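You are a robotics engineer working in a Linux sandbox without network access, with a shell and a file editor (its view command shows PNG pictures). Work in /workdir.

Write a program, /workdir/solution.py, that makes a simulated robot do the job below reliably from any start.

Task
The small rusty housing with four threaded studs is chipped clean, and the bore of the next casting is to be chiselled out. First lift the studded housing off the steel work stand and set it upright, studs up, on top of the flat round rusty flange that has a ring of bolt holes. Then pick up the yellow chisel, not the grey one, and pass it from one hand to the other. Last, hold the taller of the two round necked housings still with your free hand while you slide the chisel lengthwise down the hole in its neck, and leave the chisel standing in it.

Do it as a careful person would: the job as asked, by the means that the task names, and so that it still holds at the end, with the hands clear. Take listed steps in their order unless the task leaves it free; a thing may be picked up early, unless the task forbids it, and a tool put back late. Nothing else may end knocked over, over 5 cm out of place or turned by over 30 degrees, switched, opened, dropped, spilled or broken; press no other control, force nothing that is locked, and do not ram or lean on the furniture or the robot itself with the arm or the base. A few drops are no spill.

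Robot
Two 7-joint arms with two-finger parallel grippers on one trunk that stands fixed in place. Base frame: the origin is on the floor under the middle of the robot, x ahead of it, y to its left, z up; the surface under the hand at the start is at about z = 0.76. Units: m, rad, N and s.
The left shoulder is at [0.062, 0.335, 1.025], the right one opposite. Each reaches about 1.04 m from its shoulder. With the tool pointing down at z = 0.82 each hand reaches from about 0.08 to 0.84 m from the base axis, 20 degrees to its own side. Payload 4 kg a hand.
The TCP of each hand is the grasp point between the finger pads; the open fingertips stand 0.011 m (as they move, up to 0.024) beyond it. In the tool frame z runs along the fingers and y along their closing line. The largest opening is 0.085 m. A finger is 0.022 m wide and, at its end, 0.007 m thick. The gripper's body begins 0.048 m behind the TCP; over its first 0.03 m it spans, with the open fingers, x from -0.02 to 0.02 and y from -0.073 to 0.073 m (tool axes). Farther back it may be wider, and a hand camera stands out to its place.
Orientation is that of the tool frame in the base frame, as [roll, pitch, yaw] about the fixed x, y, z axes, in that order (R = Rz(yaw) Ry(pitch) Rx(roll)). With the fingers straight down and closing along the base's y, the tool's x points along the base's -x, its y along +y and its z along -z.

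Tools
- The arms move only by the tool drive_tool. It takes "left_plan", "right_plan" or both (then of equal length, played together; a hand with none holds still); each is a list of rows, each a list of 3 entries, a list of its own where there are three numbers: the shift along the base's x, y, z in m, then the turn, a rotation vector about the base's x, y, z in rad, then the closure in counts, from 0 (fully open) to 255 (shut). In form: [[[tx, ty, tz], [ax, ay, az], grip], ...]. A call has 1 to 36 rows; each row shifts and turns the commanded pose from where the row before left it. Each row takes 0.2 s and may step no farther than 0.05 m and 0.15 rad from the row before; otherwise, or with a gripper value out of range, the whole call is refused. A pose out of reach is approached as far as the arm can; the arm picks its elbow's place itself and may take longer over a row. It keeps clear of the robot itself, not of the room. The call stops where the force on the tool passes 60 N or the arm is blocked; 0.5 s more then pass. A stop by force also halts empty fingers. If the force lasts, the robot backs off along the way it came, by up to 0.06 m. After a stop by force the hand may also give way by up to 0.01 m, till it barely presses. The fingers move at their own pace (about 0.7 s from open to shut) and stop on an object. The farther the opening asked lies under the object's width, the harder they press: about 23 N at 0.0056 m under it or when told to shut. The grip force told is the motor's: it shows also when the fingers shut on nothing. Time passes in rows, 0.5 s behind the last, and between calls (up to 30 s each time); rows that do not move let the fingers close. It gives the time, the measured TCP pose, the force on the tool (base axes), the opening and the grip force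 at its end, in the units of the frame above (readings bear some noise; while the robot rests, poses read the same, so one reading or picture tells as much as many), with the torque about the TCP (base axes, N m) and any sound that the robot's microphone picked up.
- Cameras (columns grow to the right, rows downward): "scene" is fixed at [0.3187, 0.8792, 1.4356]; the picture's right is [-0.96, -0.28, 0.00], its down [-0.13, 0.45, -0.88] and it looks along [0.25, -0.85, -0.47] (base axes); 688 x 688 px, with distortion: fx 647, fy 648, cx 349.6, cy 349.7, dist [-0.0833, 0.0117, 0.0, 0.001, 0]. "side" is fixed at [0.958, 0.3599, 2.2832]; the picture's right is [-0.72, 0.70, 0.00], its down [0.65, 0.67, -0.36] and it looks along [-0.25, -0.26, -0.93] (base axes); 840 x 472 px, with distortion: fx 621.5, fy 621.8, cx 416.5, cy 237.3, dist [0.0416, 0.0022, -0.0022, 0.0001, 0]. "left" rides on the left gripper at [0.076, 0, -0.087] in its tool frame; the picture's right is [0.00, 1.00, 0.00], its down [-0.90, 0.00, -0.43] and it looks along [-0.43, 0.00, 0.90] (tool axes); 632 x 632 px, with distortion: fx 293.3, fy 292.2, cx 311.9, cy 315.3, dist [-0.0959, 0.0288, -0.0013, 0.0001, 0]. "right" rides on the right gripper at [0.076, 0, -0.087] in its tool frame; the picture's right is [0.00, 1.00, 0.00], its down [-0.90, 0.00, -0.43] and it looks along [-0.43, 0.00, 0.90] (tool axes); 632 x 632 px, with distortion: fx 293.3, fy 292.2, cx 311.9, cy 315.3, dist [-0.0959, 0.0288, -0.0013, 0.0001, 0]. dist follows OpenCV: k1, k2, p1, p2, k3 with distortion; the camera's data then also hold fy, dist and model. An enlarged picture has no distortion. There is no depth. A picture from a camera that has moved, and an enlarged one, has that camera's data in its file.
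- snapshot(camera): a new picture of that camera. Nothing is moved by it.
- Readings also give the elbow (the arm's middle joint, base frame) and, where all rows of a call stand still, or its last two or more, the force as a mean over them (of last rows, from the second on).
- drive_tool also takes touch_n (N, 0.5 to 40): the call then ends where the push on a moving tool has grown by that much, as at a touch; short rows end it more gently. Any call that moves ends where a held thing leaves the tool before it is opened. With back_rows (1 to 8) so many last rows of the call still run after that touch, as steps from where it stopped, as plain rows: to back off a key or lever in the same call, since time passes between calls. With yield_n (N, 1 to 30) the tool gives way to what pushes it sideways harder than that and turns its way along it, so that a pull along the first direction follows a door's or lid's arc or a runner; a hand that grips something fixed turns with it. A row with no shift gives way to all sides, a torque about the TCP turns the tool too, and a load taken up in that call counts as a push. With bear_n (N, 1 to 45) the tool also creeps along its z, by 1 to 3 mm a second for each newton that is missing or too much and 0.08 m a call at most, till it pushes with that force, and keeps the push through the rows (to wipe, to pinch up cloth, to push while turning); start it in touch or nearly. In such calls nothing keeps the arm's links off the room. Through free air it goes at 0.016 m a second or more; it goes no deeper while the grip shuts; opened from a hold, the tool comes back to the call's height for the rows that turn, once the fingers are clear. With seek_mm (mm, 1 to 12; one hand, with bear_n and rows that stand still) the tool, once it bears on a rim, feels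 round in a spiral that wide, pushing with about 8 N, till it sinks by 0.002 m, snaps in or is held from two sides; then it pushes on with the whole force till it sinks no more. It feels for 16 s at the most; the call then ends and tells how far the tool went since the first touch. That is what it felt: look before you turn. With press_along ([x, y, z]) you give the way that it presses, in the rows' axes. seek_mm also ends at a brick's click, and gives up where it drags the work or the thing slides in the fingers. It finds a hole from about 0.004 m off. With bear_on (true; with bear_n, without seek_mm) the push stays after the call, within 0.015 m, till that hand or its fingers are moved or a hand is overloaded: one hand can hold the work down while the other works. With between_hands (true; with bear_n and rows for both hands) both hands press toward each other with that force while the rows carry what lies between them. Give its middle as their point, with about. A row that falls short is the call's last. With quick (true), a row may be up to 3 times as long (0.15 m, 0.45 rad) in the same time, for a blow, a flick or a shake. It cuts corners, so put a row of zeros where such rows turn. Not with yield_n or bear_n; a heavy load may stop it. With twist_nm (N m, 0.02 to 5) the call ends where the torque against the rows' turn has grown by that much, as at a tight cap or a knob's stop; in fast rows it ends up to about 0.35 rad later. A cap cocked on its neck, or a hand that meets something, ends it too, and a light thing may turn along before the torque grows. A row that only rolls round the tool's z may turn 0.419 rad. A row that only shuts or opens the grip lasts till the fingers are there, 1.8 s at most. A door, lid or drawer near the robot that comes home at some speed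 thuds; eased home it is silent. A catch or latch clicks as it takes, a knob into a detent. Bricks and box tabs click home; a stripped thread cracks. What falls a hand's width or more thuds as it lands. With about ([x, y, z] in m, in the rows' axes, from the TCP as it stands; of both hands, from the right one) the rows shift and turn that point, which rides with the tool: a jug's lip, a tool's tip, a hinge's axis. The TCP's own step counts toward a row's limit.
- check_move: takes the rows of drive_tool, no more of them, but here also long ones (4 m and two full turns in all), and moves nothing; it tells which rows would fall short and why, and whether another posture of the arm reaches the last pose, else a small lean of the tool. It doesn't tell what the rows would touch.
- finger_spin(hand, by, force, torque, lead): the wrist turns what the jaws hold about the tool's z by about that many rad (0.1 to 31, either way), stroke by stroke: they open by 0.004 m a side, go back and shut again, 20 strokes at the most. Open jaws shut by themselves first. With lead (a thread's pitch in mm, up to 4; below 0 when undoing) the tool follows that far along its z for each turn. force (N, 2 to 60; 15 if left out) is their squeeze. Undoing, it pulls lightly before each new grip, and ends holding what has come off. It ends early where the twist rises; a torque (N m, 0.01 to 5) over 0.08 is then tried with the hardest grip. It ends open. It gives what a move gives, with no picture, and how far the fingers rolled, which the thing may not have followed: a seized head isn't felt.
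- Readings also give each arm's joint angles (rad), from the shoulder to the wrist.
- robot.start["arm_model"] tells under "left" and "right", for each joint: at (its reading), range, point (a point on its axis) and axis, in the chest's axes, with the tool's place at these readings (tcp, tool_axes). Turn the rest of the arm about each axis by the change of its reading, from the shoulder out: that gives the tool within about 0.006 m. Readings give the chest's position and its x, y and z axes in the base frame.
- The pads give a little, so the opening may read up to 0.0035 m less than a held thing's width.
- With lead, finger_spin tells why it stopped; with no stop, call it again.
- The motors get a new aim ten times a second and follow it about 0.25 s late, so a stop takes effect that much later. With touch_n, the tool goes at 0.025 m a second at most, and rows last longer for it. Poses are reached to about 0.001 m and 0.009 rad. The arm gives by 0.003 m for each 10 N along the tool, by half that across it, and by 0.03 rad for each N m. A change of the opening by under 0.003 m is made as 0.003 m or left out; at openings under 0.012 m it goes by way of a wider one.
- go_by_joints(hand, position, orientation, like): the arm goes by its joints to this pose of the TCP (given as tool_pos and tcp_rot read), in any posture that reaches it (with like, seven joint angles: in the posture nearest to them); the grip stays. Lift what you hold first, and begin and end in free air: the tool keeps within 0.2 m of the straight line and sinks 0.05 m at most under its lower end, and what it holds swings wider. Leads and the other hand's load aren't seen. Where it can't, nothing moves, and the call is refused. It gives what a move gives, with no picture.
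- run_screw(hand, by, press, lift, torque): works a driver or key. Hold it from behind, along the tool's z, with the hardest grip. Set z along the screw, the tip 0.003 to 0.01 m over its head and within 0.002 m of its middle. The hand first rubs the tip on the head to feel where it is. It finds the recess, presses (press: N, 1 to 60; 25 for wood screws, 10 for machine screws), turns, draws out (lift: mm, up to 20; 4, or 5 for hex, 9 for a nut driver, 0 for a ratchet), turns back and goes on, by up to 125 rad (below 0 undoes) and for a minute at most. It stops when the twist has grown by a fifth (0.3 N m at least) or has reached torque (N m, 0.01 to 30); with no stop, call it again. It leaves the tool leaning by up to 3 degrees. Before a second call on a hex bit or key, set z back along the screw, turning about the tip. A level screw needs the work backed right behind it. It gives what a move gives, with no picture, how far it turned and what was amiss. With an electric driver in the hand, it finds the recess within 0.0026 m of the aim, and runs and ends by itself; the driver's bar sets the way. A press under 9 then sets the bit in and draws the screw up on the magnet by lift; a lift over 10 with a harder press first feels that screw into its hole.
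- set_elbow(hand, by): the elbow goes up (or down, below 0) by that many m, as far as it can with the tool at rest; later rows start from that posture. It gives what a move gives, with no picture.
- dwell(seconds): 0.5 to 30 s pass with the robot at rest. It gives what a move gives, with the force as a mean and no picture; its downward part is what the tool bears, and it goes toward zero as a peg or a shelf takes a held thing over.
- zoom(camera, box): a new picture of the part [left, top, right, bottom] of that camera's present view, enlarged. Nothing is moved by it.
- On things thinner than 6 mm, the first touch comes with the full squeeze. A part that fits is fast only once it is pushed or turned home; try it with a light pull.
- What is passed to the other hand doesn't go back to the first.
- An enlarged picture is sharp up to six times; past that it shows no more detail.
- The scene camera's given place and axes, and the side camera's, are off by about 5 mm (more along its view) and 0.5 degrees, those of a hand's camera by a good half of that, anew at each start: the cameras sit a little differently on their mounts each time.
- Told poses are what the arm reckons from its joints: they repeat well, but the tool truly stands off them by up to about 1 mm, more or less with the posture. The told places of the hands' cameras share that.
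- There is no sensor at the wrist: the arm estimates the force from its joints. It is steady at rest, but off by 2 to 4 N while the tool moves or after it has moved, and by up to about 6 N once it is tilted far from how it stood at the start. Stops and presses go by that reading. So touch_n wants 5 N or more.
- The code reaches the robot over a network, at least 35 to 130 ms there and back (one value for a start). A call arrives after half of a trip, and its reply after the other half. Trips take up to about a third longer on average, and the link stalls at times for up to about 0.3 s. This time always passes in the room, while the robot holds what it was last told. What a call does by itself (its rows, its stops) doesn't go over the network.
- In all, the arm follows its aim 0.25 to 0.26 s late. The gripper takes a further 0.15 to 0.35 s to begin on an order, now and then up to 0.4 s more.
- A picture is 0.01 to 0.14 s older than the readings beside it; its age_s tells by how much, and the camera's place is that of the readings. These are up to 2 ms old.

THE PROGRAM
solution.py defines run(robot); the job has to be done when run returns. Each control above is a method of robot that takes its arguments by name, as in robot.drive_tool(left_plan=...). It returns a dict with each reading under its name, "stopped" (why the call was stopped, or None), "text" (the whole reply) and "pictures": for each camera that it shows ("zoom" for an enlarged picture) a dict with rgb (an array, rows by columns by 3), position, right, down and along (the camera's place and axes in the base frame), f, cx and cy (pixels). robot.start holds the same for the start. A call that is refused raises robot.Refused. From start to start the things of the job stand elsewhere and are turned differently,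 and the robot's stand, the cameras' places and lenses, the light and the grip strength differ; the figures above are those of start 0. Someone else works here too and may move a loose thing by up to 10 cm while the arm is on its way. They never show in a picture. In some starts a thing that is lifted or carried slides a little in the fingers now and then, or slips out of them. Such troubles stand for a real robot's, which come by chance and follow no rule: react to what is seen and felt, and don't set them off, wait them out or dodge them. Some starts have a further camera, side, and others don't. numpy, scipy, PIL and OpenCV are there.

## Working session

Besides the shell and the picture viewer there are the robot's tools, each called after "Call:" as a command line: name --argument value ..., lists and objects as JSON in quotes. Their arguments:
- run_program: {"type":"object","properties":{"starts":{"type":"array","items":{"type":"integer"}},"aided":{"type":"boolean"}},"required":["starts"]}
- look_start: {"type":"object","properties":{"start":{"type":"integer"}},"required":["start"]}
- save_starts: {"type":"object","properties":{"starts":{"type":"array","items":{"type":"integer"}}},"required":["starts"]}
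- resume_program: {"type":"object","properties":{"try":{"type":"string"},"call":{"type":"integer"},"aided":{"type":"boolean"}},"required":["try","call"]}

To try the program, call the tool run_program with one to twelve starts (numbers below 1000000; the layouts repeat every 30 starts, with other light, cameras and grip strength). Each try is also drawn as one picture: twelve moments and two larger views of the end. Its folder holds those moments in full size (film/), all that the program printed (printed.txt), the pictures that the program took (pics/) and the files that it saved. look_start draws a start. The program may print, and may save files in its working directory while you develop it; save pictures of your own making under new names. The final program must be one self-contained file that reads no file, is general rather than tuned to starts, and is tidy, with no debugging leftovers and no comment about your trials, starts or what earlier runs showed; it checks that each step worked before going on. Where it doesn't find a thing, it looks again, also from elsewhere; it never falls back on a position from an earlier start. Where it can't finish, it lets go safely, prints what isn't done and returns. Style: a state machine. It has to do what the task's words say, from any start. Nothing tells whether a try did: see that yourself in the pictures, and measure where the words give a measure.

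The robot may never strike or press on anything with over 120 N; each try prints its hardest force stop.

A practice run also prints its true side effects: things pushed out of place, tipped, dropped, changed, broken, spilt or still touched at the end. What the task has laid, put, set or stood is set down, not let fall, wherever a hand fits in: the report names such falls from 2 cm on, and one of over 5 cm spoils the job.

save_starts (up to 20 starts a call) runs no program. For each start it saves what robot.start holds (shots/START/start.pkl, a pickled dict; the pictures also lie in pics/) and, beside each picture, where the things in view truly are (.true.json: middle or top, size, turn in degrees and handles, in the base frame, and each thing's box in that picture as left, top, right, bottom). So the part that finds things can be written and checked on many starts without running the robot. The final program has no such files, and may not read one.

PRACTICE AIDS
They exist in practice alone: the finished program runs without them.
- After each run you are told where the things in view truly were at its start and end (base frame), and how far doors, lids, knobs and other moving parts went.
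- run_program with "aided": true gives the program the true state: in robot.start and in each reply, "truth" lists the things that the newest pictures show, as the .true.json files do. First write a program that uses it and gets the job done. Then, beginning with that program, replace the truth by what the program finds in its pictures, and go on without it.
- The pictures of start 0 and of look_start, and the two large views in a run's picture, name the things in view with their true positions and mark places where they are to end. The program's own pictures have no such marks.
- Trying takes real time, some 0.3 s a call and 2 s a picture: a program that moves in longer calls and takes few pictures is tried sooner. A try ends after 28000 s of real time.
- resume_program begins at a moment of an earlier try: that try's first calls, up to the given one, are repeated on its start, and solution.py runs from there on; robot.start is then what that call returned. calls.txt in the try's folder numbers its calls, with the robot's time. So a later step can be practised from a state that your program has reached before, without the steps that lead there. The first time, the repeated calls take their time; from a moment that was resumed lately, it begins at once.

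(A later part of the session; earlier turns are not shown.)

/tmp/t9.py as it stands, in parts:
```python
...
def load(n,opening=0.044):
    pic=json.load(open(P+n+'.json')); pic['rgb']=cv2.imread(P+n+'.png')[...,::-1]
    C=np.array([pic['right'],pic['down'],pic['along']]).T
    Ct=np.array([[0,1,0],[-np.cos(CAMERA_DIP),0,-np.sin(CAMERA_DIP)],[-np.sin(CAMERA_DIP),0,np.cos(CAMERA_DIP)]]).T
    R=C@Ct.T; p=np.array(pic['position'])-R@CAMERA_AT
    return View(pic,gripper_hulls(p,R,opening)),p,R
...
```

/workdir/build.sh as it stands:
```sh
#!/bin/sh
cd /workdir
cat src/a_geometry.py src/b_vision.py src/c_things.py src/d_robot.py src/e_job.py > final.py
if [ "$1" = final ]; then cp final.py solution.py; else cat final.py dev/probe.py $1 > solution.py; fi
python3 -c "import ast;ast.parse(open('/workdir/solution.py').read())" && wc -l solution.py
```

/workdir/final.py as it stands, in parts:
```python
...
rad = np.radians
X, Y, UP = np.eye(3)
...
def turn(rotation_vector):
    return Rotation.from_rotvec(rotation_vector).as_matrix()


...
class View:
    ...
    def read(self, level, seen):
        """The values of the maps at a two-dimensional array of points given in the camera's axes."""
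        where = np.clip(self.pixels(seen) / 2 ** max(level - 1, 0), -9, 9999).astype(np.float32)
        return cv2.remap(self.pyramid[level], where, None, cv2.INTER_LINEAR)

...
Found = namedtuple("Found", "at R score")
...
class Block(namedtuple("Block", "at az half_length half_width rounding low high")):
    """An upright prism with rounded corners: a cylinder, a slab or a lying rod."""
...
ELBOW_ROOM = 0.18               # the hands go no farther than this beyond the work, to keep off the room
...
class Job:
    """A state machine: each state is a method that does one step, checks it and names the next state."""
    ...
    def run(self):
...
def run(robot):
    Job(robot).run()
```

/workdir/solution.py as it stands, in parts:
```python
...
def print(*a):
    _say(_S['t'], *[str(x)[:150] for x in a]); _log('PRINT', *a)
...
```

Call:
run_program --starts '[1]' --aided true

```text
start 1: the program ran to its end; ended at 355 s after 96 calls; force stops 0; side effects: none; picture: runs/031_start1/film.png
truly, at the start (base frame, m): studded suction housing middle [0.873, 0.053, 1.022], turned -87.0 degrees; adapter flange middle [0.693, -0.411, 0.775], turned -82.0 degrees; yellow cold chisel middle [0.465, -0.378, 0.771], turned -3.0 degrees; tall bearing housing middle [0.744, 0.363, 0.819], turned -65.0 degrees; tall housing bush top [0.744, 0.363, 0.76], turned -90.0 degrees
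truly, at the end (base frame, m): studded suction housing middle [0.873, 0.053, 1.022], turned -87.0 degrees; adapter flange middle [0.693, -0.411, 0.775], turned -82.0 degrees; yellow cold chisel middle [0.465, -0.378, 0.771], turned -3.0 degrees; tall bearing housing middle [0.744, 0.363, 0.819], turned -65.0 degrees; tall housing bush top [0.744, 0.363, 0.76], turned -90.0 degrees; lattice gate middle [0.476, -0.636, 1.183], turned to 0.0 degrees (shut 32.0, open -35.0); slatted gate leaf middle [0.364, -0.691, 1.186], turned to 0.0 degrees (shut 0.0, open 170.0); short bearing housing middle [0.605, 0.411, 0.794], turned -43.0 degrees
truly, parts that move: lattice gate turns from 32 (shut) to -35 (open) degrees: 0 at the start, 0 to 0 on the way, 0 at the end; slatted gate leaf turns from 0 (shut) to 170 (open) degrees: 0 at the start, 0 to 0 on the way, 0 at the end
39.3 left -40 [ 0.   0.  -0.3  1.7 -0.1  1.2 -2.8] [ 0.3  0.5 -0.1  2.2 -0.2  0.3 -2.7] [0.001 0.006] [ 0.4  0.5  0.   1.7 -0.1  0.7 -2.7] [ 0.5  0.6 -0.   1.4  0.   1.1  0.3]
66.2 left -34 [ 0.5  0.   0.1  1.7 -0.1  1.2 -2.9] [ 0.5  0.5  0.1  2.2 -0.3  0.3 -2.7] [0.001 0.004] [ 0.6  0.5  0.2  1.7 -0.2  0.7 -2.8] [ 0.5  0.6 -0.   1.4  0.   1.1  0.3]
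94.4 left -30 [ 0.5  0.   0.   1.7 -0.   1.2 -2.9] [ 0.6  0.5  0.2  2.2 -0.4  0.3 -2.7] [0.001 0.004] [ 0.7  0.5  0.3  1.7 -0.3  0.7 -2.8] [ 0.5  0.6 -0.   1.4  0.   1.1  0.3]
117.5 left -26 [ 0.4  0.  -0.1  1.7  0.   1.2  2.9] [ 0.3  0.5 -0.2  2.2  0.4  0.3  2.7] [0.001 0.004] [ 0.2  0.5 -0.5  1.7  0.4  0.7  2.8] [ 0.5  0.6 -0.   1.4  0.   1.1  0.3]
141.0 left -22 [ 0.4  0.  -0.1  1.7  0.   1.2  2.8] [ 0.4  0.5 -0.1  2.2  0.3  0.3  2.7] [0.001 0.006] [ 0.3  0.5 -0.3  1.7  0.2  0.7  2.8] [ 0.5  0.6  0.   1.4 -0.   1.1  0.3]
164.2 left -16 [ 0.4  0.  -0.1  1.7  0.1  1.2  2.8] [0.5 0.5 0.  2.2 0.2 0.3 2.7] [0.001 0.003] [ 0.5  0.5 -0.1  1.7  0.1  0.7  2.8] [ 0.5  0.6  0.   1.4 -0.   1.1  0.3]
194.2 left -35 [ 0.5  0.2  0.   1.4 -0.   1.2 -2.9] [ 0.6  0.6  0.2  1.9 -0.3  0.4 -2.7] [0.001 0.006] [ 0.6  0.5  0.3  1.7 -0.3  0.7 -2.8] [ 0.5  0.6 -0.   1.4  0.   1.1  0.3]
220.2 left -30 [ 0.5  0.2  0.   1.5 -0.   1.2 -2.9] [ 0.7  0.6  0.3  1.9 -0.4  0.5 -2.7] [0.001 0.008] [ 0.8  0.5  0.5  1.7 -0.3  0.7 -2.8] [ 0.5  0.6 -0.   1.4  0.   1.1  0.3]
242.6 left -25 [ 0.5  0.2 -0.1  1.4  0.1  1.2  2.8] [ 0.4  0.6 -0.2  1.9  0.4  0.4  2.7] [0.001 0.005] [ 0.3  0.5 -0.3  1.7  0.3  0.7  2.8] [ 0.5  0.6  0.   1.4 -0.   1.1  0.3]
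269.7 right 20 [ 0.4  0.3 -0.   1.3  0.   1.5  2.8] [ 0.3  0.6 -0.3  1.8  0.2  0.8  2.8] [0.001 0.004] [ 0.5  0.8 -0.3  1.1  0.3  1.3  2.8] [ 0.7  0.8  0.   1.1 -0.   1.2  0.1]
294.4 right 25 [ 0.4  0.3 -0.1  1.3  0.   1.5  2.8] [ 0.2  0.6 -0.4  1.8  0.3  0.8  2.8] [0.001 0.005] [ 0.5  0.8 -0.4  1.1  0.3  1.3  2.9] [ 0.7  0.8  0.   1.1 -0.   1.2  0.1]
320.7 right 29 [ 0.5  0.3  0.   1.3 -0.   1.5 -2.8] [ 0.7  0.6  0.4  1.8 -0.3  0.8 -2.8] [0.001 0.004] [ 0.8  0.8  0.4  1.2 -0.3  1.3 -2.9] [0.7 0.8 0.  1.1 0.  1.2 0.1]
349.8 right 34 [ 0.5  0.3  0.   1.3 -0.   1.5 -2.8] [ 0.7  0.6  0.3  1.8 -0.2  0.8 -2.8] [0.001 0.007] [ 0.8  0.8  0.3  1.1 -0.2  1.3 -2.9] [0.7 0.8 0.  1.1 0.  1.2 0.1]
```

```bash
cd /workdir && for r in 011_start13 013_start15; do echo $r; head -5 runs/$r/printed.txt | cut -c1-200; ./lg $r '== grip_housing' 34 | cut -c1-170; done
```

```text
011_start13
70.4 set_housing: the right arm stopped in row 6 (right hand): the arm was blocked (forearm on something outside); the commanded pose is now the measured o
79.4 set_housing: the right arm stopped in row 3 (right hand): the arm was blocked (forearm on something outside); the commanded pose is now the measured o
84.8 set_housing: the housing slipped out of the right hand
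612.1 Giving up: survey does not succeed.
612.1 Not done: set the studded housing on the flange.
== grip_housing
#13 27.8 drive[1] right [0.437,-0.368,1.168] F[0.7,2.8,-0.7] w0.0853  
#14 31.4 go_by right [0.807,-0.077,1.168] F[0.8,4.6,-3.1] w0.0853  
#16 37.0 go_by right [0.77,0.012,1.169] F[0.0,1.9,-4.2] w0.0853  
   find_housing -> [0.878 0.004 1.038] z[0.39 0.1  0.92] s2.39 | true [0.872,0.003,1.022] y-87.0 t25 
#18 45.4 go_by right [0.74,-0.033,1.139] F[0.1,5.0,-3.5] w0.0853  
#19 47.1 drive[1] right [0.74,-0.032,1.14] F[0.0,5.1,-3.4] w0.026  
#20 49.0 drive[5] right [0.79,-0.016,1.072] F[-1.6,4.4,-2.8] w0.026  
   refine housing [0.885 0.005 1.037] z[0.39 0.1  0.92] s1.62
#22 53.0 drive[11] touch right [0.839,-0.003,1.052] F[-1.5,6.0,-2.9] w0.026  
#23 54.7 drive[1] right [0.839,-0.002,1.051] F[0.3,7.0,-1.5] w0.0088  
== lift_housing
#24 56.8 drive[6] right [0.82,-0.009,1.092] F[0.6,4.9,-12.5] w0.0088  
#25 59.3 drive[4] right [0.764,-0.032,1.107] F[1.5,5.0,-12.6] w0.0088  
#26 63.1 drive[7] right [0.6,-0.04,1.108] F[0.4,4.4,-11.6] w0.0088  
== set_housing
#27 67.2 drive[14] right [0.577,-0.421,0.999] F[-3.3,5.0,-10.1] w0.0088  
   find_flange -> [ 0.694 -0.461  0.79 ] z[0. 0. 1.] s1.28 | true [0.693,-0.461,0.775] y-82.0 t0 
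#29 70.4 drive[6] right [0.656,-0.433,0.891] F[-2.5,5.7,-10.0] w0.0088  stopped in row 6 (right hand): the arm was blocked (forearm on something ou
PRINT set_housing: the right arm stopped in row 6 (right hand): the arm was blocked (forearm on something outside); the commanded pose is now the measured one
== recover
== set_housing
#30 72.3 drive[5] right [0.576,-0.424,1.001] F[-2.3,3.2,-11.5] w0.0092  
#31 73.8 dwell right [0.576,-0.423,1.001] F[-2.4,3.4,-11.7] w0.0092  
   find_flange -> [ 0.694 -0.461  0.79 ] z[0. 0. 1.] s1.28 | true [0.693,-0.461,0.775] y-82.0 t0 
#33 77.0 drive[6] right [0.661,-0.435,0.878] F[-2.8,3.9,-10.7] w0.0115  
   refine housing [ 0.725 -0.458  0.883] z[-0.   -0.01  1.  ] s0.43
   sight_housing -> None held [(([ 0.695,-0.461, 0.882]),([-0.  ,-0.01, 1.  ]),'in tool',([-0.006, 0.004, 0.042]),([-0., 1.,-0.]))] | true [0.712,-0.465,0.853] y-129.0 t1
#35 79.4 drive[3] right [0.662,-0.44,0.865] F[-4.1,5.2,-4.8] w0.0115  stopped in row 3 (right hand): the arm was blocked (forearm on something ou
PRINT set_housing: the right arm stopped in row 3 (right hand): the arm was blocked (forearm on something outside); the commanded pose is now the measured one
== recover
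== set_housing
#36 81.7 drive[6] right [0.577,-0.422,0.998] F[-1.7,4.4,-12.1] w0.0115  
   find_flange -> [ 0.694 -0.461  0.79 ] z[0. 0. 1.] s1.27 | true [0.693,-0.461,0.775] y-82.0 t0 
013_start15
71.3 lift_housing: the housing slipped out of the right hand
325.8 The job is done.
repeats {'survey': 2, 'grip_housing': 2, 'lift_housing': 2, 'grip_chisel': 2, 'hold_casting': 2, 'insert_chisel': 2}
== grip_housing
#13 47.0 drive[1] right [0.437,-0.368,1.168] F[1.1,-0.6,1.8] w0.0851  
#14 50.5 go_by right [0.812,0.016,1.169] F[-1.1,0.1,2.0] w0.0851  
#16 54.7 go_by right [0.767,0.1,1.169] F[-0.1,-0.4,1.3] w0.0851  
   find_housing -> [0.878 0.107 1.036] z[0.39 0.08 0.92] s2.06 | true [0.873,0.103,1.022] y-87.0 t25 
#18 59.5 go_by right [0.728,0.068,1.139] F[0.4,0.5,0.9] w0.0851  
#19 61.1 drive[1] right [0.728,0.068,1.139] F[0.3,0.5,1.0] w0.026  
#20 62.8 drive[5] right [0.789,0.086,1.07] F[-1.2,0.3,2.9] w0.026  
   refine housing [0.88  0.106 1.037] z[0.39 0.08 0.92] s1.38
#22 66.0 drive[12] touch right [0.837,0.1,1.049] F[-4.1,-1.1,2.1] w0.0264  
#23 67.1 drive[1] right [0.838,0.1,1.051] F[-3.2,-0.1,4.4] w0.0087  
== lift_housing
#24 69.8 drive[6] right [0.82,0.094,1.09] F[-1.3,-0.4,-8.3] w0.0087  
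#25 71.3 drive[4] right [0.768,0.066,1.108] F[-0.4,-0.2,1.7] w0.0  stopped in row 4 (right hand): the held thing left the tool; the commanded 
PRINT lift_housing: the housing slipped out of the right hand
== recover
== survey
#26 74.2 go_by left [0.561,0.199,1.245] F[1.2,0.4,-2.0] w0.0851  
#28 76.1 go_by left [0.454,0.297,1.244] F[1.3,-2.9,1.0] w0.0851  
#30 79.6 go_by left [0.41,0.504,1.197] F[0.0,-1.2,0.0] w0.0851  
#32 85.1 go_by right [0.615,-0.128,1.245] F[-0.1,-0.5,0.5] w0.0  
#34 86.8 go_by right [0.483,-0.16,1.247] F[-1.6,-0.3,0.5] w0.0  
#36 89.6 go_by right [0.436,-0.339,1.197] F[-0.9,0.6,1.0] w0.0  
   find_mouths -> [0.603 0.461 0.829] z[0. 0. 1.] s2.82 ; [0.741 0.413 0.881] z[0. 0. 1.] s2.59 | true [0.744,0.413,0.819] y-65.0 t0 
   find_flange -> [ 0.693 -0.357  0.79 ] z[0. 0. 1.] s1.62 | true [0.693,-0.361,0.775] y-82.0 t0 
   find_housing -> [0.878 0.089 1.04 ] z[0.43 0.13 0.9 ] s2.23 | true [0.877,0.088,1.022] y-56.0 t25 
   find_stand -> [0.865 0.141 0.955] z[0. 0. 1.] s1.09 | true [0.87,0.142,0.892] y-75.0 t0 
   find_flat_chisel -> [ 0.631 -0.1    0.771] z[ 0.3  -0.95 -0.  ] s2.98 | true [0.634,-0.106,0.771] y-72.0 t0 
== grip_housing
#38 110.2 drive[1] right [0.437,-0.338,1.197] F[0.8,-0.3,0.6] w0.0851  
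#39 113.1 go_by right [0.795,0.011,1.18] F[-0.8,0.9,1.7] w0.0851  
#41 117.3 go_by right [0.748,0.1,1.186] F[0.6,1.2,-0.1] w0.0851  
   find_housing -> [0.882 0.092 1.035] z[0.39 0.09 0.91] s1.92 | true [0.877,0.088,1.022] y-56.0 t25 
#43 123.2 go_by right [0.748,0.012,1.138] F[-1.3,0.8,2.7] w0.0851  
```

```bash
cd /workdir && python3 dev/mkinject.py 7:hold_casting:2:0.55 2:hold_casting:2:0.35 5:hold_casting:2:0.45 9:raise_chisel:2:0.5,hold_casting:2:0.6 11:hold_casting:1:0.9 1:none:1:0.5 && ./build.sh dev/inject.py
```

```text
1559 solution.py
```

Call:
run_program --starts '[91,92,97,125,129,131]' --aided true

```text
start 91: the program ran to its end; ended at 629 s after 279 calls; force stops 0; side effects: none; picture: runs/032_start91/film.png
truly, at the start (base frame, m): studded suction housing middle [0.873, 0.053, 1.022], turned -87.0 degrees; adapter flange middle [0.693, -0.411, 0.775], turned -82.0 degrees; yellow cold chisel middle [0.465, -0.378, 0.771], turned -3.0 degrees; tall bearing housing middle [0.744, 0.363, 0.819], turned -65.0 degrees; tall housing bush top [0.744, 0.363, 0.76], turned -90.0 degrees
truly, at the end (base frame, m): studded suction housing middle [0.69, -0.41, 0.827], turned -151.0 degrees; adapter flange middle [0.693, -0.411, 0.775], turned -82.0 degrees; yellow cold chisel middle [0.739, 0.358, 0.858], turned 44.0 degrees; tall bearing housing middle [0.742, 0.365, 0.819], turned -67.0 degrees; scale flake middle [0.806, 0.182, 0.967], turned -70.0 degrees; short bearing housing middle [0.605, 0.411, 0.794], turned -43.0 degrees; scale flake middle [0.848, 0.188, 0.967], turned 20.0 degrees; steel work stand middle [0.87, 0.092, 0.892], turned -75.0 degrees; rust flake middle [0.672, 0.089, 0.761], turned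 178.0 degrees; rust flake middle [0.714, 0.056, 0.761], turned -90.0 degrees; rust flake middle [0.551, 0.669, 0.762], turned 103.0 degrees; rust flake middle [0.681, 0.022, 0.761], turned -23.0 degrees; rust flake middle [0.637, 0.005, 0.761], turned -48.0 degrees; rust flake middle [0.672, -0.038, 0.761], turned 111.0 degrees; rust flake middle [1.013, 0.314, 0.762], turned 87.0 degrees
truly, parts that move: lattice gate turns from 32 (shut) to -35 (open) degrees: 0 at the start, 0 to 0 on the way, 0 at the end; slatted gate leaf turns from 0 (shut) to 170 (open) degrees: 0 at the start, 0 to 0 on the way, 0 at the end
131.5 raise_chisel: the chisel slipped out of the right hand
174.7 grip_chisel: the chisel slipped out of the right hand
264.0 grip_chisel: the chisel slipped out of the right hand
318.5 raise_chisel: the chisel slipped out of the right hand
433.6 grip_chisel: the chisel slipped out of the right hand
467.6 grip_chisel: the chisel slipped out of the right hand
511.3 raise_chisel: the chisel slipped out of the right hand
628.9 The job is done.
repeats {'grip_chisel': 11, 'raise_chisel': 5, 'recover': 7, 'find_chisel': 9, 'inspect_chisel': 2}

start 92: the program ran to its end; ended at 264 s after 125 calls; force stops 0; side effects: none; picture: runs/032_start92/film.png
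truly, at the start (base frame, m): studded suction housing middle [0.872, 0.003, 1.022], turned -87.0 degrees; adapter flange middle [0.693, -0.461, 0.775], turned -82.0 degrees; yellow cold chisel middle [0.493, -0.44, 0.771], turned 176.0 degrees; tall bearing housing middle [0.744, 0.313, 0.819], turned -65.0 degrees; tall housing bush top [0.744, 0.313, 0.76], turned -90.0 degrees
truly, at the end (base frame, m): studded suction housing middle [0.692, -0.46, 0.827], turned -150.0 degrees; adapter flange middle [0.693, -0.461, 0.775], turned -82.0 degrees; yellow cold chisel middle [0.748, 0.306, 0.858], turned 133.0 degrees; tall bearing housing middle [0.742, 0.312, 0.819], turned -65.0 degrees; short bearing housing middle [0.605, 0.361, 0.794], turned -43.0 degrees; steel work stand middle [0.87, 0.042, 0.892], turned -75.0 degrees; rust flake middle [0.551, 0.619, 0.762], turned 103.0 degrees; rust flake middle [1.013, 0.264, 0.762], turned 87.0 degrees
truly, parts that move: lattice gate turns from 32 (shut) to -35 (open) degrees: 0 at the start, 0 to 0 on the way, 0 at the end; slatted gate leaf turns from 0 (shut) to 170 (open) degrees: 0 at the start, 0 to 0 on the way, 0 at the end
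INJECT hold_casting left [0.5817, 0.1681, 1.0883]
162.6 hold_casting: the chisel slipped out of the left hand
263.3 The job is done.
repeats {'grip_chisel': 2, 'raise_chisel': 2, 'inspect_chisel': 2, 'hold_casting': 2}

start 97: the program ran to its end; ended at 345 s after 149 calls; force stops 0; side effects: none; picture: runs/032_start97/film.png
truly, at the start (base frame, m): studded suction housing middle [0.873, 0.103, 1.022], turned -87.0 degrees; adapter flange middle [0.693, -0.361, 0.775], turned -82.0 degrees; yellow cold chisel middle [0.425, -0.169, 0.771], turned -116.0 degrees; tall bearing housing middle [0.744, 0.413, 0.819], turned -65.0 degrees; tall housing bush top [0.744, 0.413, 0.76], turned -90.0 degrees
truly, at the end (base frame, m): studded suction housing middle [0.693, -0.36, 0.827], turned -150.0 degrees; adapter flange middle [0.693, -0.361, 0.775], turned -82.0 degrees; yellow cold chisel middle [0.743, 0.42, 0.858], turned -86.0 degrees; tall bearing housing middle [0.741, 0.413, 0.819], turned -69.0 degrees; tall housing bush top [0.741, 0.413, 0.76], turned -94.0 degrees; short bearing housing middle [0.605, 0.461, 0.794], turned -43.0 degrees; steel work stand middle [0.87, 0.142, 0.892], turned -75.0 degrees; rust flake middle [0.672, 0.139, 0.761], turned 178.0 degrees; rust flake middle [0.714, 0.106, 0.761], turned -90.0 degrees; rust flake middle [0.681, 0.072, 0.761], turned -23.0 degrees; rust flake middle [0.637, 0.055, 0.761], turned -48.0 degrees; rust flake middle [0.721, 0.035, 0.761], turned 44.0 degrees; rust flake middle [1.013, 0.364, 0.762], turned 87.0 degrees
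truly, parts that move: lattice gate turns from 32 (shut) to -35 (open) degrees: 0 at the start, 0 to 0 on the way, 0 at the end; slatted gate leaf turns from 0 (shut) to 170 (open) degrees: 0 at the start, 0 to 0 on the way, 0 at the end
INJECT hold_casting left [0.5828, 0.1637, 1.0887]
165.9 hold_casting: the chisel slipped out of the left hand
240.2 grip_chisel: the chisel slipped out of the left hand
344.3 The job is done.
repeats {'grip_chisel': 3, 'raise_chisel': 2, 'inspect_chisel': 2, 'hold_casting': 2, 'recover': 2, 'find_chisel': 2}

start 125: the program ran to its end; ended at 321 s after 160 calls; force stops 0; side effects: none; picture: runs/032_start125/film.png
truly, at the start (base frame, m): studded suction housing middle [0.873, 0.053, 1.022], turned -87.0 degrees; adapter flange middle [0.693, -0.411, 0.775], turned -82.0 degrees; yellow cold chisel middle [0.512, -0.052, 0.771], turned 168.0 degrees; tall bearing housing middle [0.744, 0.363, 0.819], turned -65.0 degrees; tall housing bush top [0.744, 0.363, 0.76], turned -90.0 degrees
truly, at the end (base frame, m): studded suction housing middle [0.701, -0.41, 0.827], turned -146.0 degrees; adapter flange middle [0.693, -0.411, 0.775], turned -82.0 degrees; yellow cold chisel middle [0.75, 0.363, 0.858], turned -179.0 degrees; tall bearing housing middle [0.743, 0.361, 0.819], turned -65.0 degrees; tall housing bush top [0.743, 0.361, 0.76], turned -90.0 degrees; short bearing housing middle [0.605, 0.411, 0.794], turned -43.0 degrees; steel work stand middle [0.87, 0.092, 0.892], turned -75.0 degrees; rust flake middle [0.551, 0.669, 0.762], turned 103.0 degrees; rust flake middle [1.013, 0.314, 0.762], turned 87.0 degrees
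truly, parts that move: lattice gate turns from 32 (shut) to -35 (open) degrees: 0 at the start, 0 to 0 on the way, 0 at the end; slatted gate leaf turns from 0 (shut) to 170 (open) degrees: 0 at the start, 0 to 0 on the way, 0 at the end
160.1 raise_chisel: the chisel slipped out of the right hand
INJECT hold_casting left [0.602, 0.2022, 1.0872]
222.7 hold_casting: the chisel slipped out of the left hand
320.7 The job is done.
repeats {'grip_chisel': 4, 'find_chisel': 3, 'raise_chisel': 3, 'recover': 2, 'inspect_chisel': 2, 'hold_casting': 2}

start 129: the program ran to its end; ended at 312 s after 149 calls; force stops 0; side effects: none; picture: runs/032_start129/film.png
truly, at the start (base frame, m): studded suction housing middle [0.922, 0.003, 1.022], turned -87.0 degrees; adapter flange middle [0.743, -0.461, 0.775], turned -82.0 degrees; yellow cold chisel middle [0.635, -0.084, 0.771], turned 104.0 degrees; tall bearing housing middle [0.794, 0.313, 0.819], turned -65.0 degrees; tall housing bush top [0.794, 0.313, 0.76], turned -90.0 degrees
truly, at the end (base frame, m): studded suction housing middle [0.745, -0.458, 0.827], turned -150.0 degrees; adapter flange middle [0.743, -0.461, 0.775], turned -82.0 degrees; yellow cold chisel middle [0.786, 0.316, 0.858], turned -48.0 degrees; tall bearing housing middle [0.792, 0.312, 0.819], turned -64.0 degrees; tall housing bush top [0.792, 0.312, 0.76], turned -89.0 degrees; short bearing housing middle [0.655, 0.361, 0.794], turned -43.0 degrees; scale flake middle [0.898, 0.138, 0.967], turned 20.0 degrees; steel work stand middle [0.92, 0.042, 0.892], turned -75.0 degrees; rust flake middle [0.601, 0.619, 0.762], turned 103.0 degrees; rust flake middle [1.063, 0.264, 0.762], turned 87.0 degrees
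truly, parts that move: lattice gate turns from 32 (shut) to -35 (open) degrees: 0 at the start, 0 to 0 on the way, 0 at the end; slatted gate leaf turns from 0 (shut) to 170 (open) degrees: 0 at the start, 0 to 0 on the way, 0 at the end
INJECT raise_chisel right [0.5305, 0.0398, 0.9347]
142.2 raise_chisel: the chisel slipped out of the right hand
INJECT hold_casting left [0.6522, 0.2365, 1.0877]
207.6 hold_casting: the chisel slipped out of the left hand
311.4 The job is done.
repeats {'grip_chisel': 3, 'raise_chisel': 3, 'recover': 2, 'find_chisel': 2, 'inspect_chisel': 2, 'hold_casting': 2}

start 131: the program ran to its end; ended at 264 s after 125 calls; force stops 0; side effects: none; picture: runs/032_start131/film.png
truly, at the start (base frame, m): studded suction housing middle [0.873, 0.053, 1.022], turned -87.0 degrees; adapter flange middle [0.693, -0.411, 0.775], turned -82.0 degrees; yellow cold chisel middle [0.505, -0.192, 0.771], turned 102.0 degrees; tall bearing housing middle [0.744, 0.363, 0.819], turned -65.0 degrees; tall housing bush top [0.744, 0.363, 0.76], turned -90.0 degrees
truly, at the end (base frame, m): studded suction housing middle [0.692, -0.41, 0.827], turned -150.0 degrees; adapter flange middle [0.693, -0.411, 0.775], turned -82.0 degrees; yellow cold chisel middle [0.737, 0.368, 0.858], turned -45.0 degrees; tall bearing housing middle [0.742, 0.362, 0.819], turned -67.0 degrees; short bearing housing middle [0.605, 0.411, 0.794], turned -43.0 degrees; scale flake middle [0.848, 0.188, 0.967], turned 20.0 degrees; steel work stand middle [0.87, 0.092, 0.892], turned -75.0 degrees; rust flake middle [0.551, 0.669, 0.762], turned 103.0 degrees; rust flake middle [1.013, 0.314, 0.762], turned 87.0 degrees
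truly, parts that move: lattice gate turns from 32 (shut) to -35 (open) degrees: 0 at the start, 0 to 0 on the way, 0 at the end; slatted gate leaf turns from 0 (shut) to 170 (open) degrees: 0 at the start, 0 to 0 on the way, 0 at the end
INJECT hold_casting left [0.5487, 0.0588, 1.0648]
164.4 hold_casting: the chisel slipped out of the left hand
263.9 The job is done.
repeats {'grip_chisel': 2, 'raise_chisel': 2, 'inspect_chisel': 2, 'hold_casting': 2}
```

```bash
cd /workdir && sed -n 66,84p runs/029_start9038/calls.txt | cut -c1-200; head -4 runs/029_start9038/printed.txt; ls shots | tr '\n' ' '; grep -m8 "find_mouths\|find_flange\|find_housing\|find_stand" runs/030_start9038/log.txt | cut -c1-200; ls dev
```

```text
66 171.9 s drive_tool
67 173.8 s drive_tool
68 175.0 s drive_tool
69 177.1 s drive_tool
70 178.7 s drive_tool
71 179.8 s drive_tool
72 181.0 s drive_tool
73 183.1 s drive_tool
74 190.4 s go_by_joints
75 192.0 s drive_tool
76 198.2 s go_by_joints
77 198.3 s snapshot
78 203.5 s go_by_joints
79 203.6 s snapshot
80 210.7 s go_by_joints
81 210.8 s zoom
82 214.4 s go_by_joints
83 214.5 s zoom
84 231.5 s go_by_joints
hold_casting: the chisel slipped out of the left hand
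Giving up: find_chisel does not succeed.
Not done: stand the chisel in the tall housing's bore.
0 1 10 11 12 13 14 15 16 17 18 19 2 20 21 22 23 24 25 26 27 28 29 3 30 31 32 33 34 35 36 37 38 39 4 5 6 7 8 9    find_mouths -> [0.609 0.409 0.827] z[0. 0. 1.] s2.92 ; [0.746 0.361 0.88 ] z[0. 0. 1.] s2.72 | true [0.744, 0.363, 0.819] y-65.0 t0 (1.9s)
   find_flange -> [ 0.694 -0.411  0.79 ] z[0. 0. 1.] s1.69 | true [0.693, -0.411, 0.775] y-82.0 t0 (1.1s)
   find_housing -> [0.879 0.055 1.038] z[0.38 0.08 0.92] s2.37 | true [0.873, 0.053, 1.022] y-87.0 t25 (17.6s)
   find_stand -> [0.876 0.093 0.955] z[0. 0. 1.] s1.16 | true [0.87, 0.092, 0.892] y-75.0 t0 (1.7s)
   find_housing -> [0.878 0.055 1.037] z[0.39 0.1  0.92] s2.24 | true [0.873, 0.053, 1.022] y-87.0 t25 (0.5s)
   find_flange -> [ 0.693 -0.41   0.79 ] z[0. 0. 1.] s1.30 | true [0.693, -0.411, 0.775] y-82.0 t0 (0.1s)
   find_housing -> [ 0.697 -0.41   0.844] z[-0.    0.02  1.  ] s1.99 | true [0.698, -0.41, 0.827] y-147.0 t0 (0.8s)
   find_flange -> [ 0.693 -0.411  0.79 ] z[0. 0. 1.] s0.51 | true [0.693, -0.411, 0.775] y-82.0 t0 (0.1s)
base.py
ex1.py
ex2.py
ex3.py
h0.npy
hdrop.py
inject.py
kin.py
lib.py
mkinject.py
probe.py
rolltest.py
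sheet.py
t1.py
t2.py
t3.py
util.py
vt.py
```

Call:
save_starts --starts '[9038]'

```text
shots/9038: start.pkl, pics/000_scene.true.json, pics/000_right.true.json, pics/000_left.true.json, pics/000_side.true.json
```

```bash
cd /workdir && python3 - <<'EOF'
import pickle,numpy as np
exec(open('/workdir/final.py').read())
st=pickle.load(open('shots/9038/start.pkl','rb'))
keep={k:st[k] for k in ('arm_model','chest position','chest axes')}
err={h:mount_error(st['pictures'][h],np.array(st[h+'_tool_pos']),Rotation.from_euler('xyz',st[h+'_tcp_rot']).as_matrix()).tolist() for h in ('left','right')}
lens={h:{k:float(st['pictures'][h][k]) for k in ('f','cx','cy')} for h in ('left','right')}
def plain(x):
    if isinstance(x,dict): return {k:plain(v) for k,v in x.items()}
    return np.array(x).tolist()
open('dev/res9038.py','w').write(f'''

def mount_error(*a): return np.zeros(3)
def _resume(robot):
    class W:
        Refused = robot.Refused
        start = dict(robot.start, **{plain(keep)!r}, pictures={lens!r})
        def __getattr__(s, n): return getattr(robot, n)
    job = Job(W())
    for a in job.rig.arms: a.camera_error = np.array({err!r}[a.side])
    F = lambda at, yaw=0: Found(np.array(at), turn(UP * rad(yaw)), 2.0)
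    job.mouths = [F([0.609, 0.409, 0.827]), F([0.746, 0.361, 0.88])]; job.mouth = job.mouths[1]
    job.flange, job.housing, job.stand = F([0.693, -0.411, 0.79]), F([0.697, -0.41, 0.844]), F([0.876, 0.093, 0.955], -75)
    job.room_side = Block(np.array([0.0, -0.411 - ELBOW_ROOM - 1.0, 0.0]), 0.0, 2.0, 1.0, 0.0, 0.0, 3.0)
    job.undone.pop("housing"); job.undone.pop("pass"); job.owner = job.left
    job.chisel = F(job.left.p)
    job.survey = lambda: "find_chisel"
    job.run()
_run = _resume
''')
EOF
./build.sh dev/res9038.py
```

```text
1552 solution.py
```

Call:
resume_program --try "029_start9038" --call 75 --aided true

```text
start 9038: the program ran to its end; ended at 348 s after 71 calls; force stops 0; side effects: none; picture: runs/034_start9038/film.png
truly, at the start (base frame, m): studded suction housing middle [0.873, 0.053, 1.022], turned -87.0 degrees; adapter flange middle [0.693, -0.411, 0.775], turned -82.0 degrees; yellow cold chisel middle [0.493, -0.124, 0.771], turned 1.0 degrees; tall bearing housing middle [0.744, 0.363, 0.819], turned -65.0 degrees; tall housing bush top [0.744, 0.363, 0.76], turned -90.0 degrees
truly, at the end (base frame, m): studded suction housing middle [0.692, -0.412, 0.827], turned -149.0 degrees; adapter flange middle [0.693, -0.411, 0.775], turned -82.0 degrees; yellow cold chisel middle [0.737, 0.358, 0.858], turned 45.0 degrees; tall bearing housing middle [0.742, 0.363, 0.819], turned -65.0 degrees; tall housing bush top [0.742, 0.363, 0.76], turned -90.0 degrees; short bearing housing middle [0.605, 0.411, 0.794], turned -43.0 degrees; steel work stand middle [0.87, 0.092, 0.892], turned -75.0 degrees; rust flake middle [0.672, 0.089, 0.761], turned 178.0 degrees; rust flake middle [0.714, 0.056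, 0.761], turned -90.0 degrees; rust flake middle [0.681, 0.022, 0.761], turned -23.0 degrees; rust flake middle [1.013, 0.314, 0.762], turned 87.0 degrees
truly, parts that move: lattice gate turns from 32 (shut) to -35 (open) degrees: 0 at the start, 0 to 0 on the way, 0 at the end; slatted gate leaf turns from 0 (shut) to 170 (open) degrees: 0 at the start, 0 to 0 on the way, 0 at the end
347.2 The job is done.
repeats {'grip_chisel': 2}
```

```bash
cd /workdir && ./lg 034_start9038 '== find_chisel' 75 | cut -c1-190
```

```text
== find_chisel
#1 192.8 drive[1] left [0.518,0.208,1.139] F[4.4,0.2,-0.8] w0.0853  
#2 199.5 go_by left [0.405,0.133,1.129] F[3.1,0.3,-0.5] w0.0853  
#4 205.4 go_by left [0.458,0.329,1.129] F[2.8,-0.3,0.6] w0.0853  
   find_standing_chisel -> None | true [0.658,0.172,0.772] y-139.0 t90 
   find_flat_chisel -> [0.666 0.171 0.771] z[-0.74 -0.67 -0.  ] s2.67 | true [0.658,0.172,0.772] y-139.0 t90 
   find_propped_chisel -> [0.664 0.173 0.78 ] z[-0.76 -0.65  0.09] s2.82 | true [0.658,0.172,0.772] y-139.0 t90 
   find_loose_chisel -> [0.666 0.171 0.771] z[-0.74 -0.67 -0.  ] s2.67 | true [0.658,0.172,0.772] y-139.0 t90 
#6 212.6 go_by left [0.559,0.264,1.126] F[2.4,1.1,-0.6] w0.0853  
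#8 216.3 go_by left [0.67,0.11,1.135] F[1.2,0.8,0.3] w0.0853  
   find_flat_chisel -> [0.664 0.17  0.771] z[-0.74 -0.67 -0.  ] s3.52 | true [0.658,0.172,0.772] y-139.0 t90 
   find_propped_chisel -> [0.664 0.172 0.776] z[-0.75 -0.65  0.06] s3.46 | true [0.658,0.172,0.772] y-139.0 t90 
   find_loose_chisel -> [0.664 0.17  0.771] z[-0.74 -0.67 -0.  ] s3.52 | true [0.658,0.172,0.772] y-139.0 t90 
== grip_chisel
#10 232.4 go_by left [0.608,0.12,1.101] F[1.0,1.1,-1.5] w0.0853  
#11 233.8 drive[1] left [0.608,0.12,1.1] F[0.6,1.0,-1.3] w0.0448  
#12 235.6 drive[6] left [0.612,0.124,0.866] F[1.3,0.6,-0.7] w0.0448  
   refind_chisel -> [0.668 0.181 0.771] z[-0.75 -0.66  0.  ] s2.10 | true [0.658,0.172,0.772] y-139.0 t90 
#14 237.2 drive[3] left [0.635,0.152,0.823] F[2.4,1.2,-0.5] w0.0448  
#15 239.4 drive[8] touch left [0.649,0.164,0.788] F[0.8,0.1,0.0] w0.0448  
   refind_chisel -> None | true [0.658,0.172,0.772] y-139.0 t90 
   chisel_still_there -> True | true [0.658,0.172,0.772] y-139.0 t90 
#17 240.9 drive[1] left [0.649,0.164,0.788] F[1.3,-0.8,0.4] w0.0211  
#18 243.3 drive[8] left [0.606,0.207,0.888] F[1.4,0.4,-5.8] w0.0211  
#19 244.2 drive[1] left [0.606,0.207,0.92] F[2.4,1.3,-5.9] w0.0211  
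== move_chisel_clear
#20 245.8 drive[5] left [0.606,0.207,1.101] F[0.7,1.4,-6.1] w0.0211  
#21 247.3 drive[5] left [0.521,0.088,1.101] F[1.6,0.4,-5.8] w0.0211  
#22 249.3 drive[7] left [0.522,0.088,0.92] F[1.0,1.0,-5.8] w0.0211  
#23 253.6 go_by left [0.522,0.089,0.92] F[1.2,0.3,-5.0] w0.0211  
#24 257.1 go_by left [0.532,0.042,0.92] F[2.2,1.1,-6.5] w0.0211  
#25 263.6 drive[28] touch left [0.532,0.042,0.788] F[1.0,1.0,-3.8] w0.0211  TOUCH28
#26 264.8 drive[1] left [0.532,0.042,0.788] F[1.0,0.5,-1.6] w0.044  
#27 265.9 drive[3] left [0.511,0.021,0.84] F[0.9,0.8,-1.0] w0.044  
== grip_chisel
#28 268.8 drive[7] left [0.511,0.02,1.1] F[1.8,1.8,-0.1] w0.044  
#29 277.3 go_by left [0.582,0.091,1.1] F[0.5,0.3,0.5] w0.044  
#30 278.8 drive[1] left [0.582,0.091,1.1] F[0.5,0.2,0.5] w0.044  
#31 280.5 drive[6] left [0.582,0.093,0.876] F[1.0,0.3,1.2] w0.044  
   refind_chisel -> [0.54  0.049 0.771] z[-0.7  -0.71 -0.  ] s3.67 | true [0.54,0.051,0.772] y-135.0 t90 
#33 282.2 drive[3] left [0.572,0.08,0.826] F[1.3,1.1,0.6] w0.044  
#34 284.4 drive[8] touch left [0.572,0.081,0.786] F[0.5,0.9,1.4] w0.044  
   refind_chisel -> [0.54  0.048 0.771] z[-0.7  -0.71  0.  ] s3.16 | true [0.54,0.051,0.772] y-135.0 t90 
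   chisel_still_there -> True | true [0.54,0.051,0.772] y-135.0 t90 
#36 286.8 drive[1] left [0.571,0.081,0.786] F[1.4,1.7,1.8] w0.0216  
#37 287.9 drive[2] left [0.572,0.08,0.806] F[1.0,-0.7,-4.7] w0.0216  
#38 289.2 drive[3] left [0.572,0.081,0.919] F[1.6,0.9,-4.3] w0.0216  
== raise_chisel
#39 290.2 drive[2] left [0.522,0.089,0.92] F[0.7,-0.2,-3.9] w0.0216  
#40 295.4 go_by left [0.522,0.088,0.919] F[0.9,-0.7,-5.1] w0.0216  
#41 299.6 drive[18] left [0.54,0.07,0.993] F[5.2,0.4,-6.8] w0.0216  
== inspect_chisel
#42 300.3 drive[1] right [0.437,-0.368,1.167] F[-0.9,1.9,-0.6] w0.0853  
#43 305.8 go_by right [0.472,-0.017,1.058] F[-3.0,2.7,-0.7] w0.0853  
   sight_chisel -> True held [(([0.55 ,0.06 ,0.948]),([-0.01, 0.01,-1.  ]),'in tool',([-0.046, 0.   , 0.014]),([-1.  ,-0.  ,-0.02]))] | true [0.55,0.061,0.95] y112.0 t90
== hold_casting
#46 307.7 drive[3] left [0.54,0.07,1.069] F[5.1,0.0,-7.0] w0.0216  
#47 310.8 drive[13] left [0.67,0.436,1.067] F[5.3,1.0,-5.0] w0.0216  
#48 311.6 drive[1] right [0.473,-0.018,1.058] F[-3.2,2.4,-1.2] w0.0853  
#49 314.9 drive[10] right [0.673,0.287,1.001] F[-2.7,2.3,0.1] w0.0853  
   find_mouths -> [0.742 0.362 0.88 ] z[0. 0. 1.] s2.72 | true [0.744,0.363,0.819] y-65.0 t0 
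   sight_chisel -> True held [(([0.681,0.425,1.022]),([ 0.,-0.,-1.]),'in tool',([-0.046, 0.   , 0.015]),([-1.  , 0.  ,-0.02]))] | true [0.681,0.425,1.024] y-29.0 t90
#51 317.1 drive[6] right [0.702,0.322,0.909] F[-4.8,1.6,0.6] w0.0853  
#52 318.5 drive[3] right [0.707,0.326,0.858] F[-3.9,1.2,1.1] w0.0853  
   find_mouths -> [0.743 0.363 0.879] z[0. 0. 1.] s2.60 | true [0.744,0.363,0.819] y-65.0 t0 
#54 322.0 drive[10] touch right [0.74,0.361,0.857] F[-3.4,0.7,0.7] w0.0853  
#55 323.7 drive[1] right [0.74,0.36,0.857] F[-2.9,-1.6,1.1] w0.0636  
== insert_chisel
   find_mouths -> [0.742 0.363 0.879] z[0. 0. 1.] s2.27 | true [0.744,0.364,0.819] y-65.0 t0 
#57 325.4 drive[5] left [0.732,0.374,1.067] F[4.8,1.9,-5.4] w0.0216  
#58 327.6 drive[6] touch left [0.732,0.373,1.027] F[5.8,1.1,-5.0] w0.0216  
   chisel_beside_mouth -> False held [(([0.743,0.362,0.982]),([ 0.01, 0.  ,-1.  ]),'in tool',([-0.046, 0.   , 0.015]),([-1.  , 0.  ,-0.02]))] | true [0.742,0.363,0.984] y29.0 t91
#60 332.7 drive[22] touch left [0.731,0.373,0.919] F[5.6,0.6,-6.3] w0.0216  
   chisel_beside_mouth -> False held [(([0.742,0.362,0.873]),([-0., 0.,-1.]),'in tool',([-0.046, 0.   , 0.015]),([-1.  , 0.  ,-0.02]))] | true [0.742,0.363,0.875] y103.0 t90
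== let_go
```

View /workdir/runs/034_start9038/film.png

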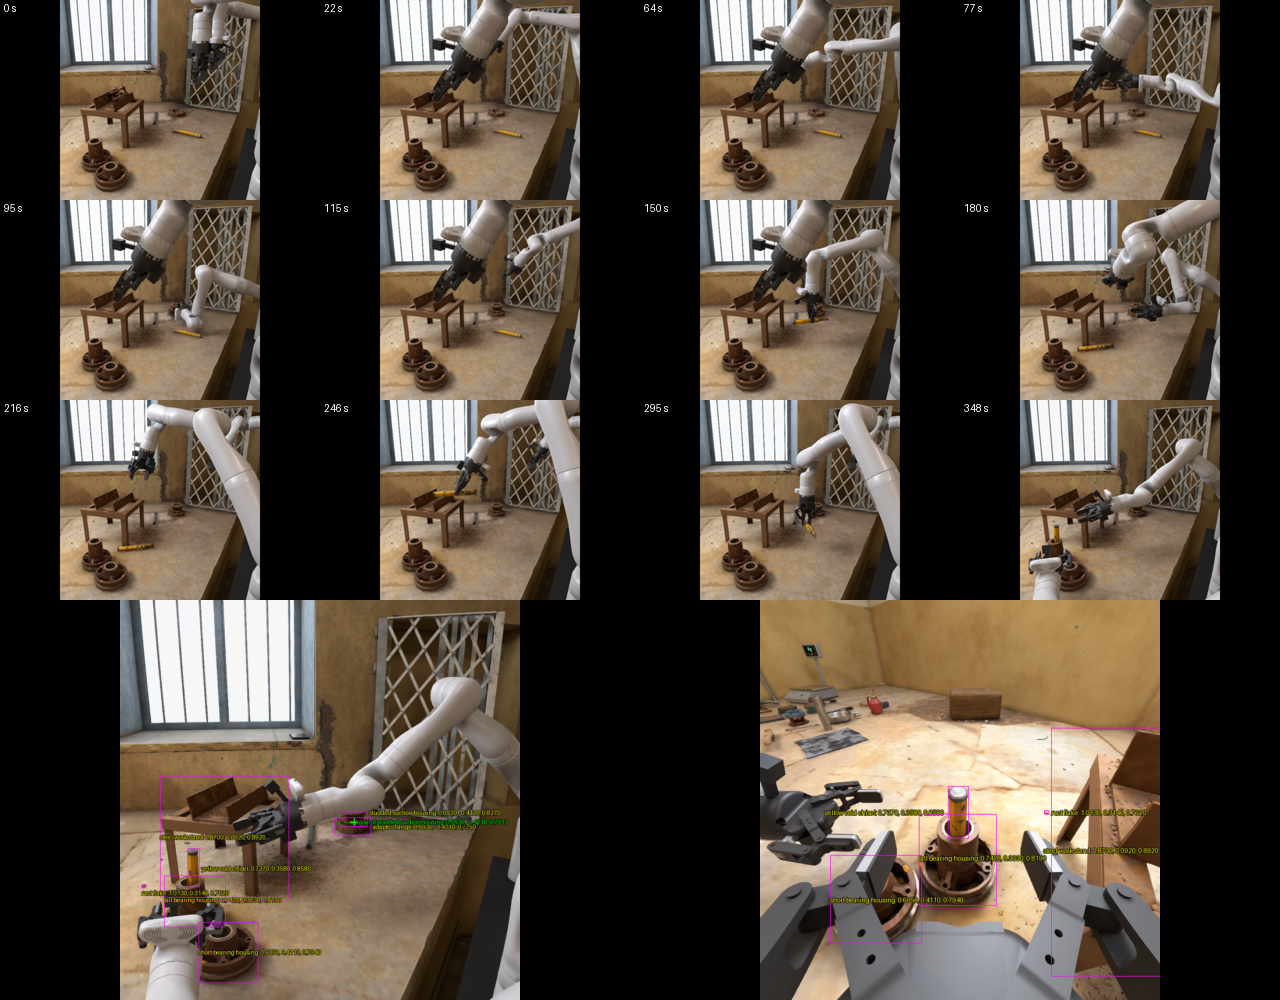

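```bash
cd /workdir && ./build.sh final && awk 'length>120{print FILENAME": "FNR}' solution.py; grep -n "open(\|truth\|pickle\|_log\|_say\|INJECT\|import " solution.py; grep -n -i "start\b\|trial\|earlier\|run " solution.py | grep '#\|"""'; python3 -c "
import ast,collections
src=open('solution.py').read(); t=ast.parse(src)
names=collections.Counter(n.id for n in ast.walk(t) if isinstance(n,ast.Name))+collections.Counter(n.attr for n in ast.walk(t) if isinstance(n,ast.Attribute))
for n in ast.walk(t):
    if isinstance(n,(ast.FunctionDef,ast.ClassDef)) and not names[n.name] and '\"'+n.name+'\"' not in src: print('unused',n.name)
for n in t.body:
    if isinstance(n,ast.Assign):
        for x in ast.walk(n.targets[0]):
            if isinstance(x,ast.Name) and names[x.id]<2: print('unused',x.id)
"; md5sum solution.py; python3 -c "print([40000+1237*k for k in range(30)])"
```

```text
1452 solution.py
13:from collections import Counter, namedtuple
15:import cv2
16:import numpy as np
17:from scipy.spatial.transform import Rotation
unused __init__
unused __init__
unused __init__
unused __init__
unused __init__
unused __init__
6bcd5f2cd9e3926eaedf2f371fcead49  solution.py
[40000, 41237, 42474, 43711, 44948, 46185, 47422, 48659, 49896, 51133, 52370, 53607, 54844, 56081, 57318, 58555, 59792, 61029, 62266, 63503, 64740, 65977, 67214, 68451, 69688, 70925, 72162, 73399, 74636, 75873]
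```

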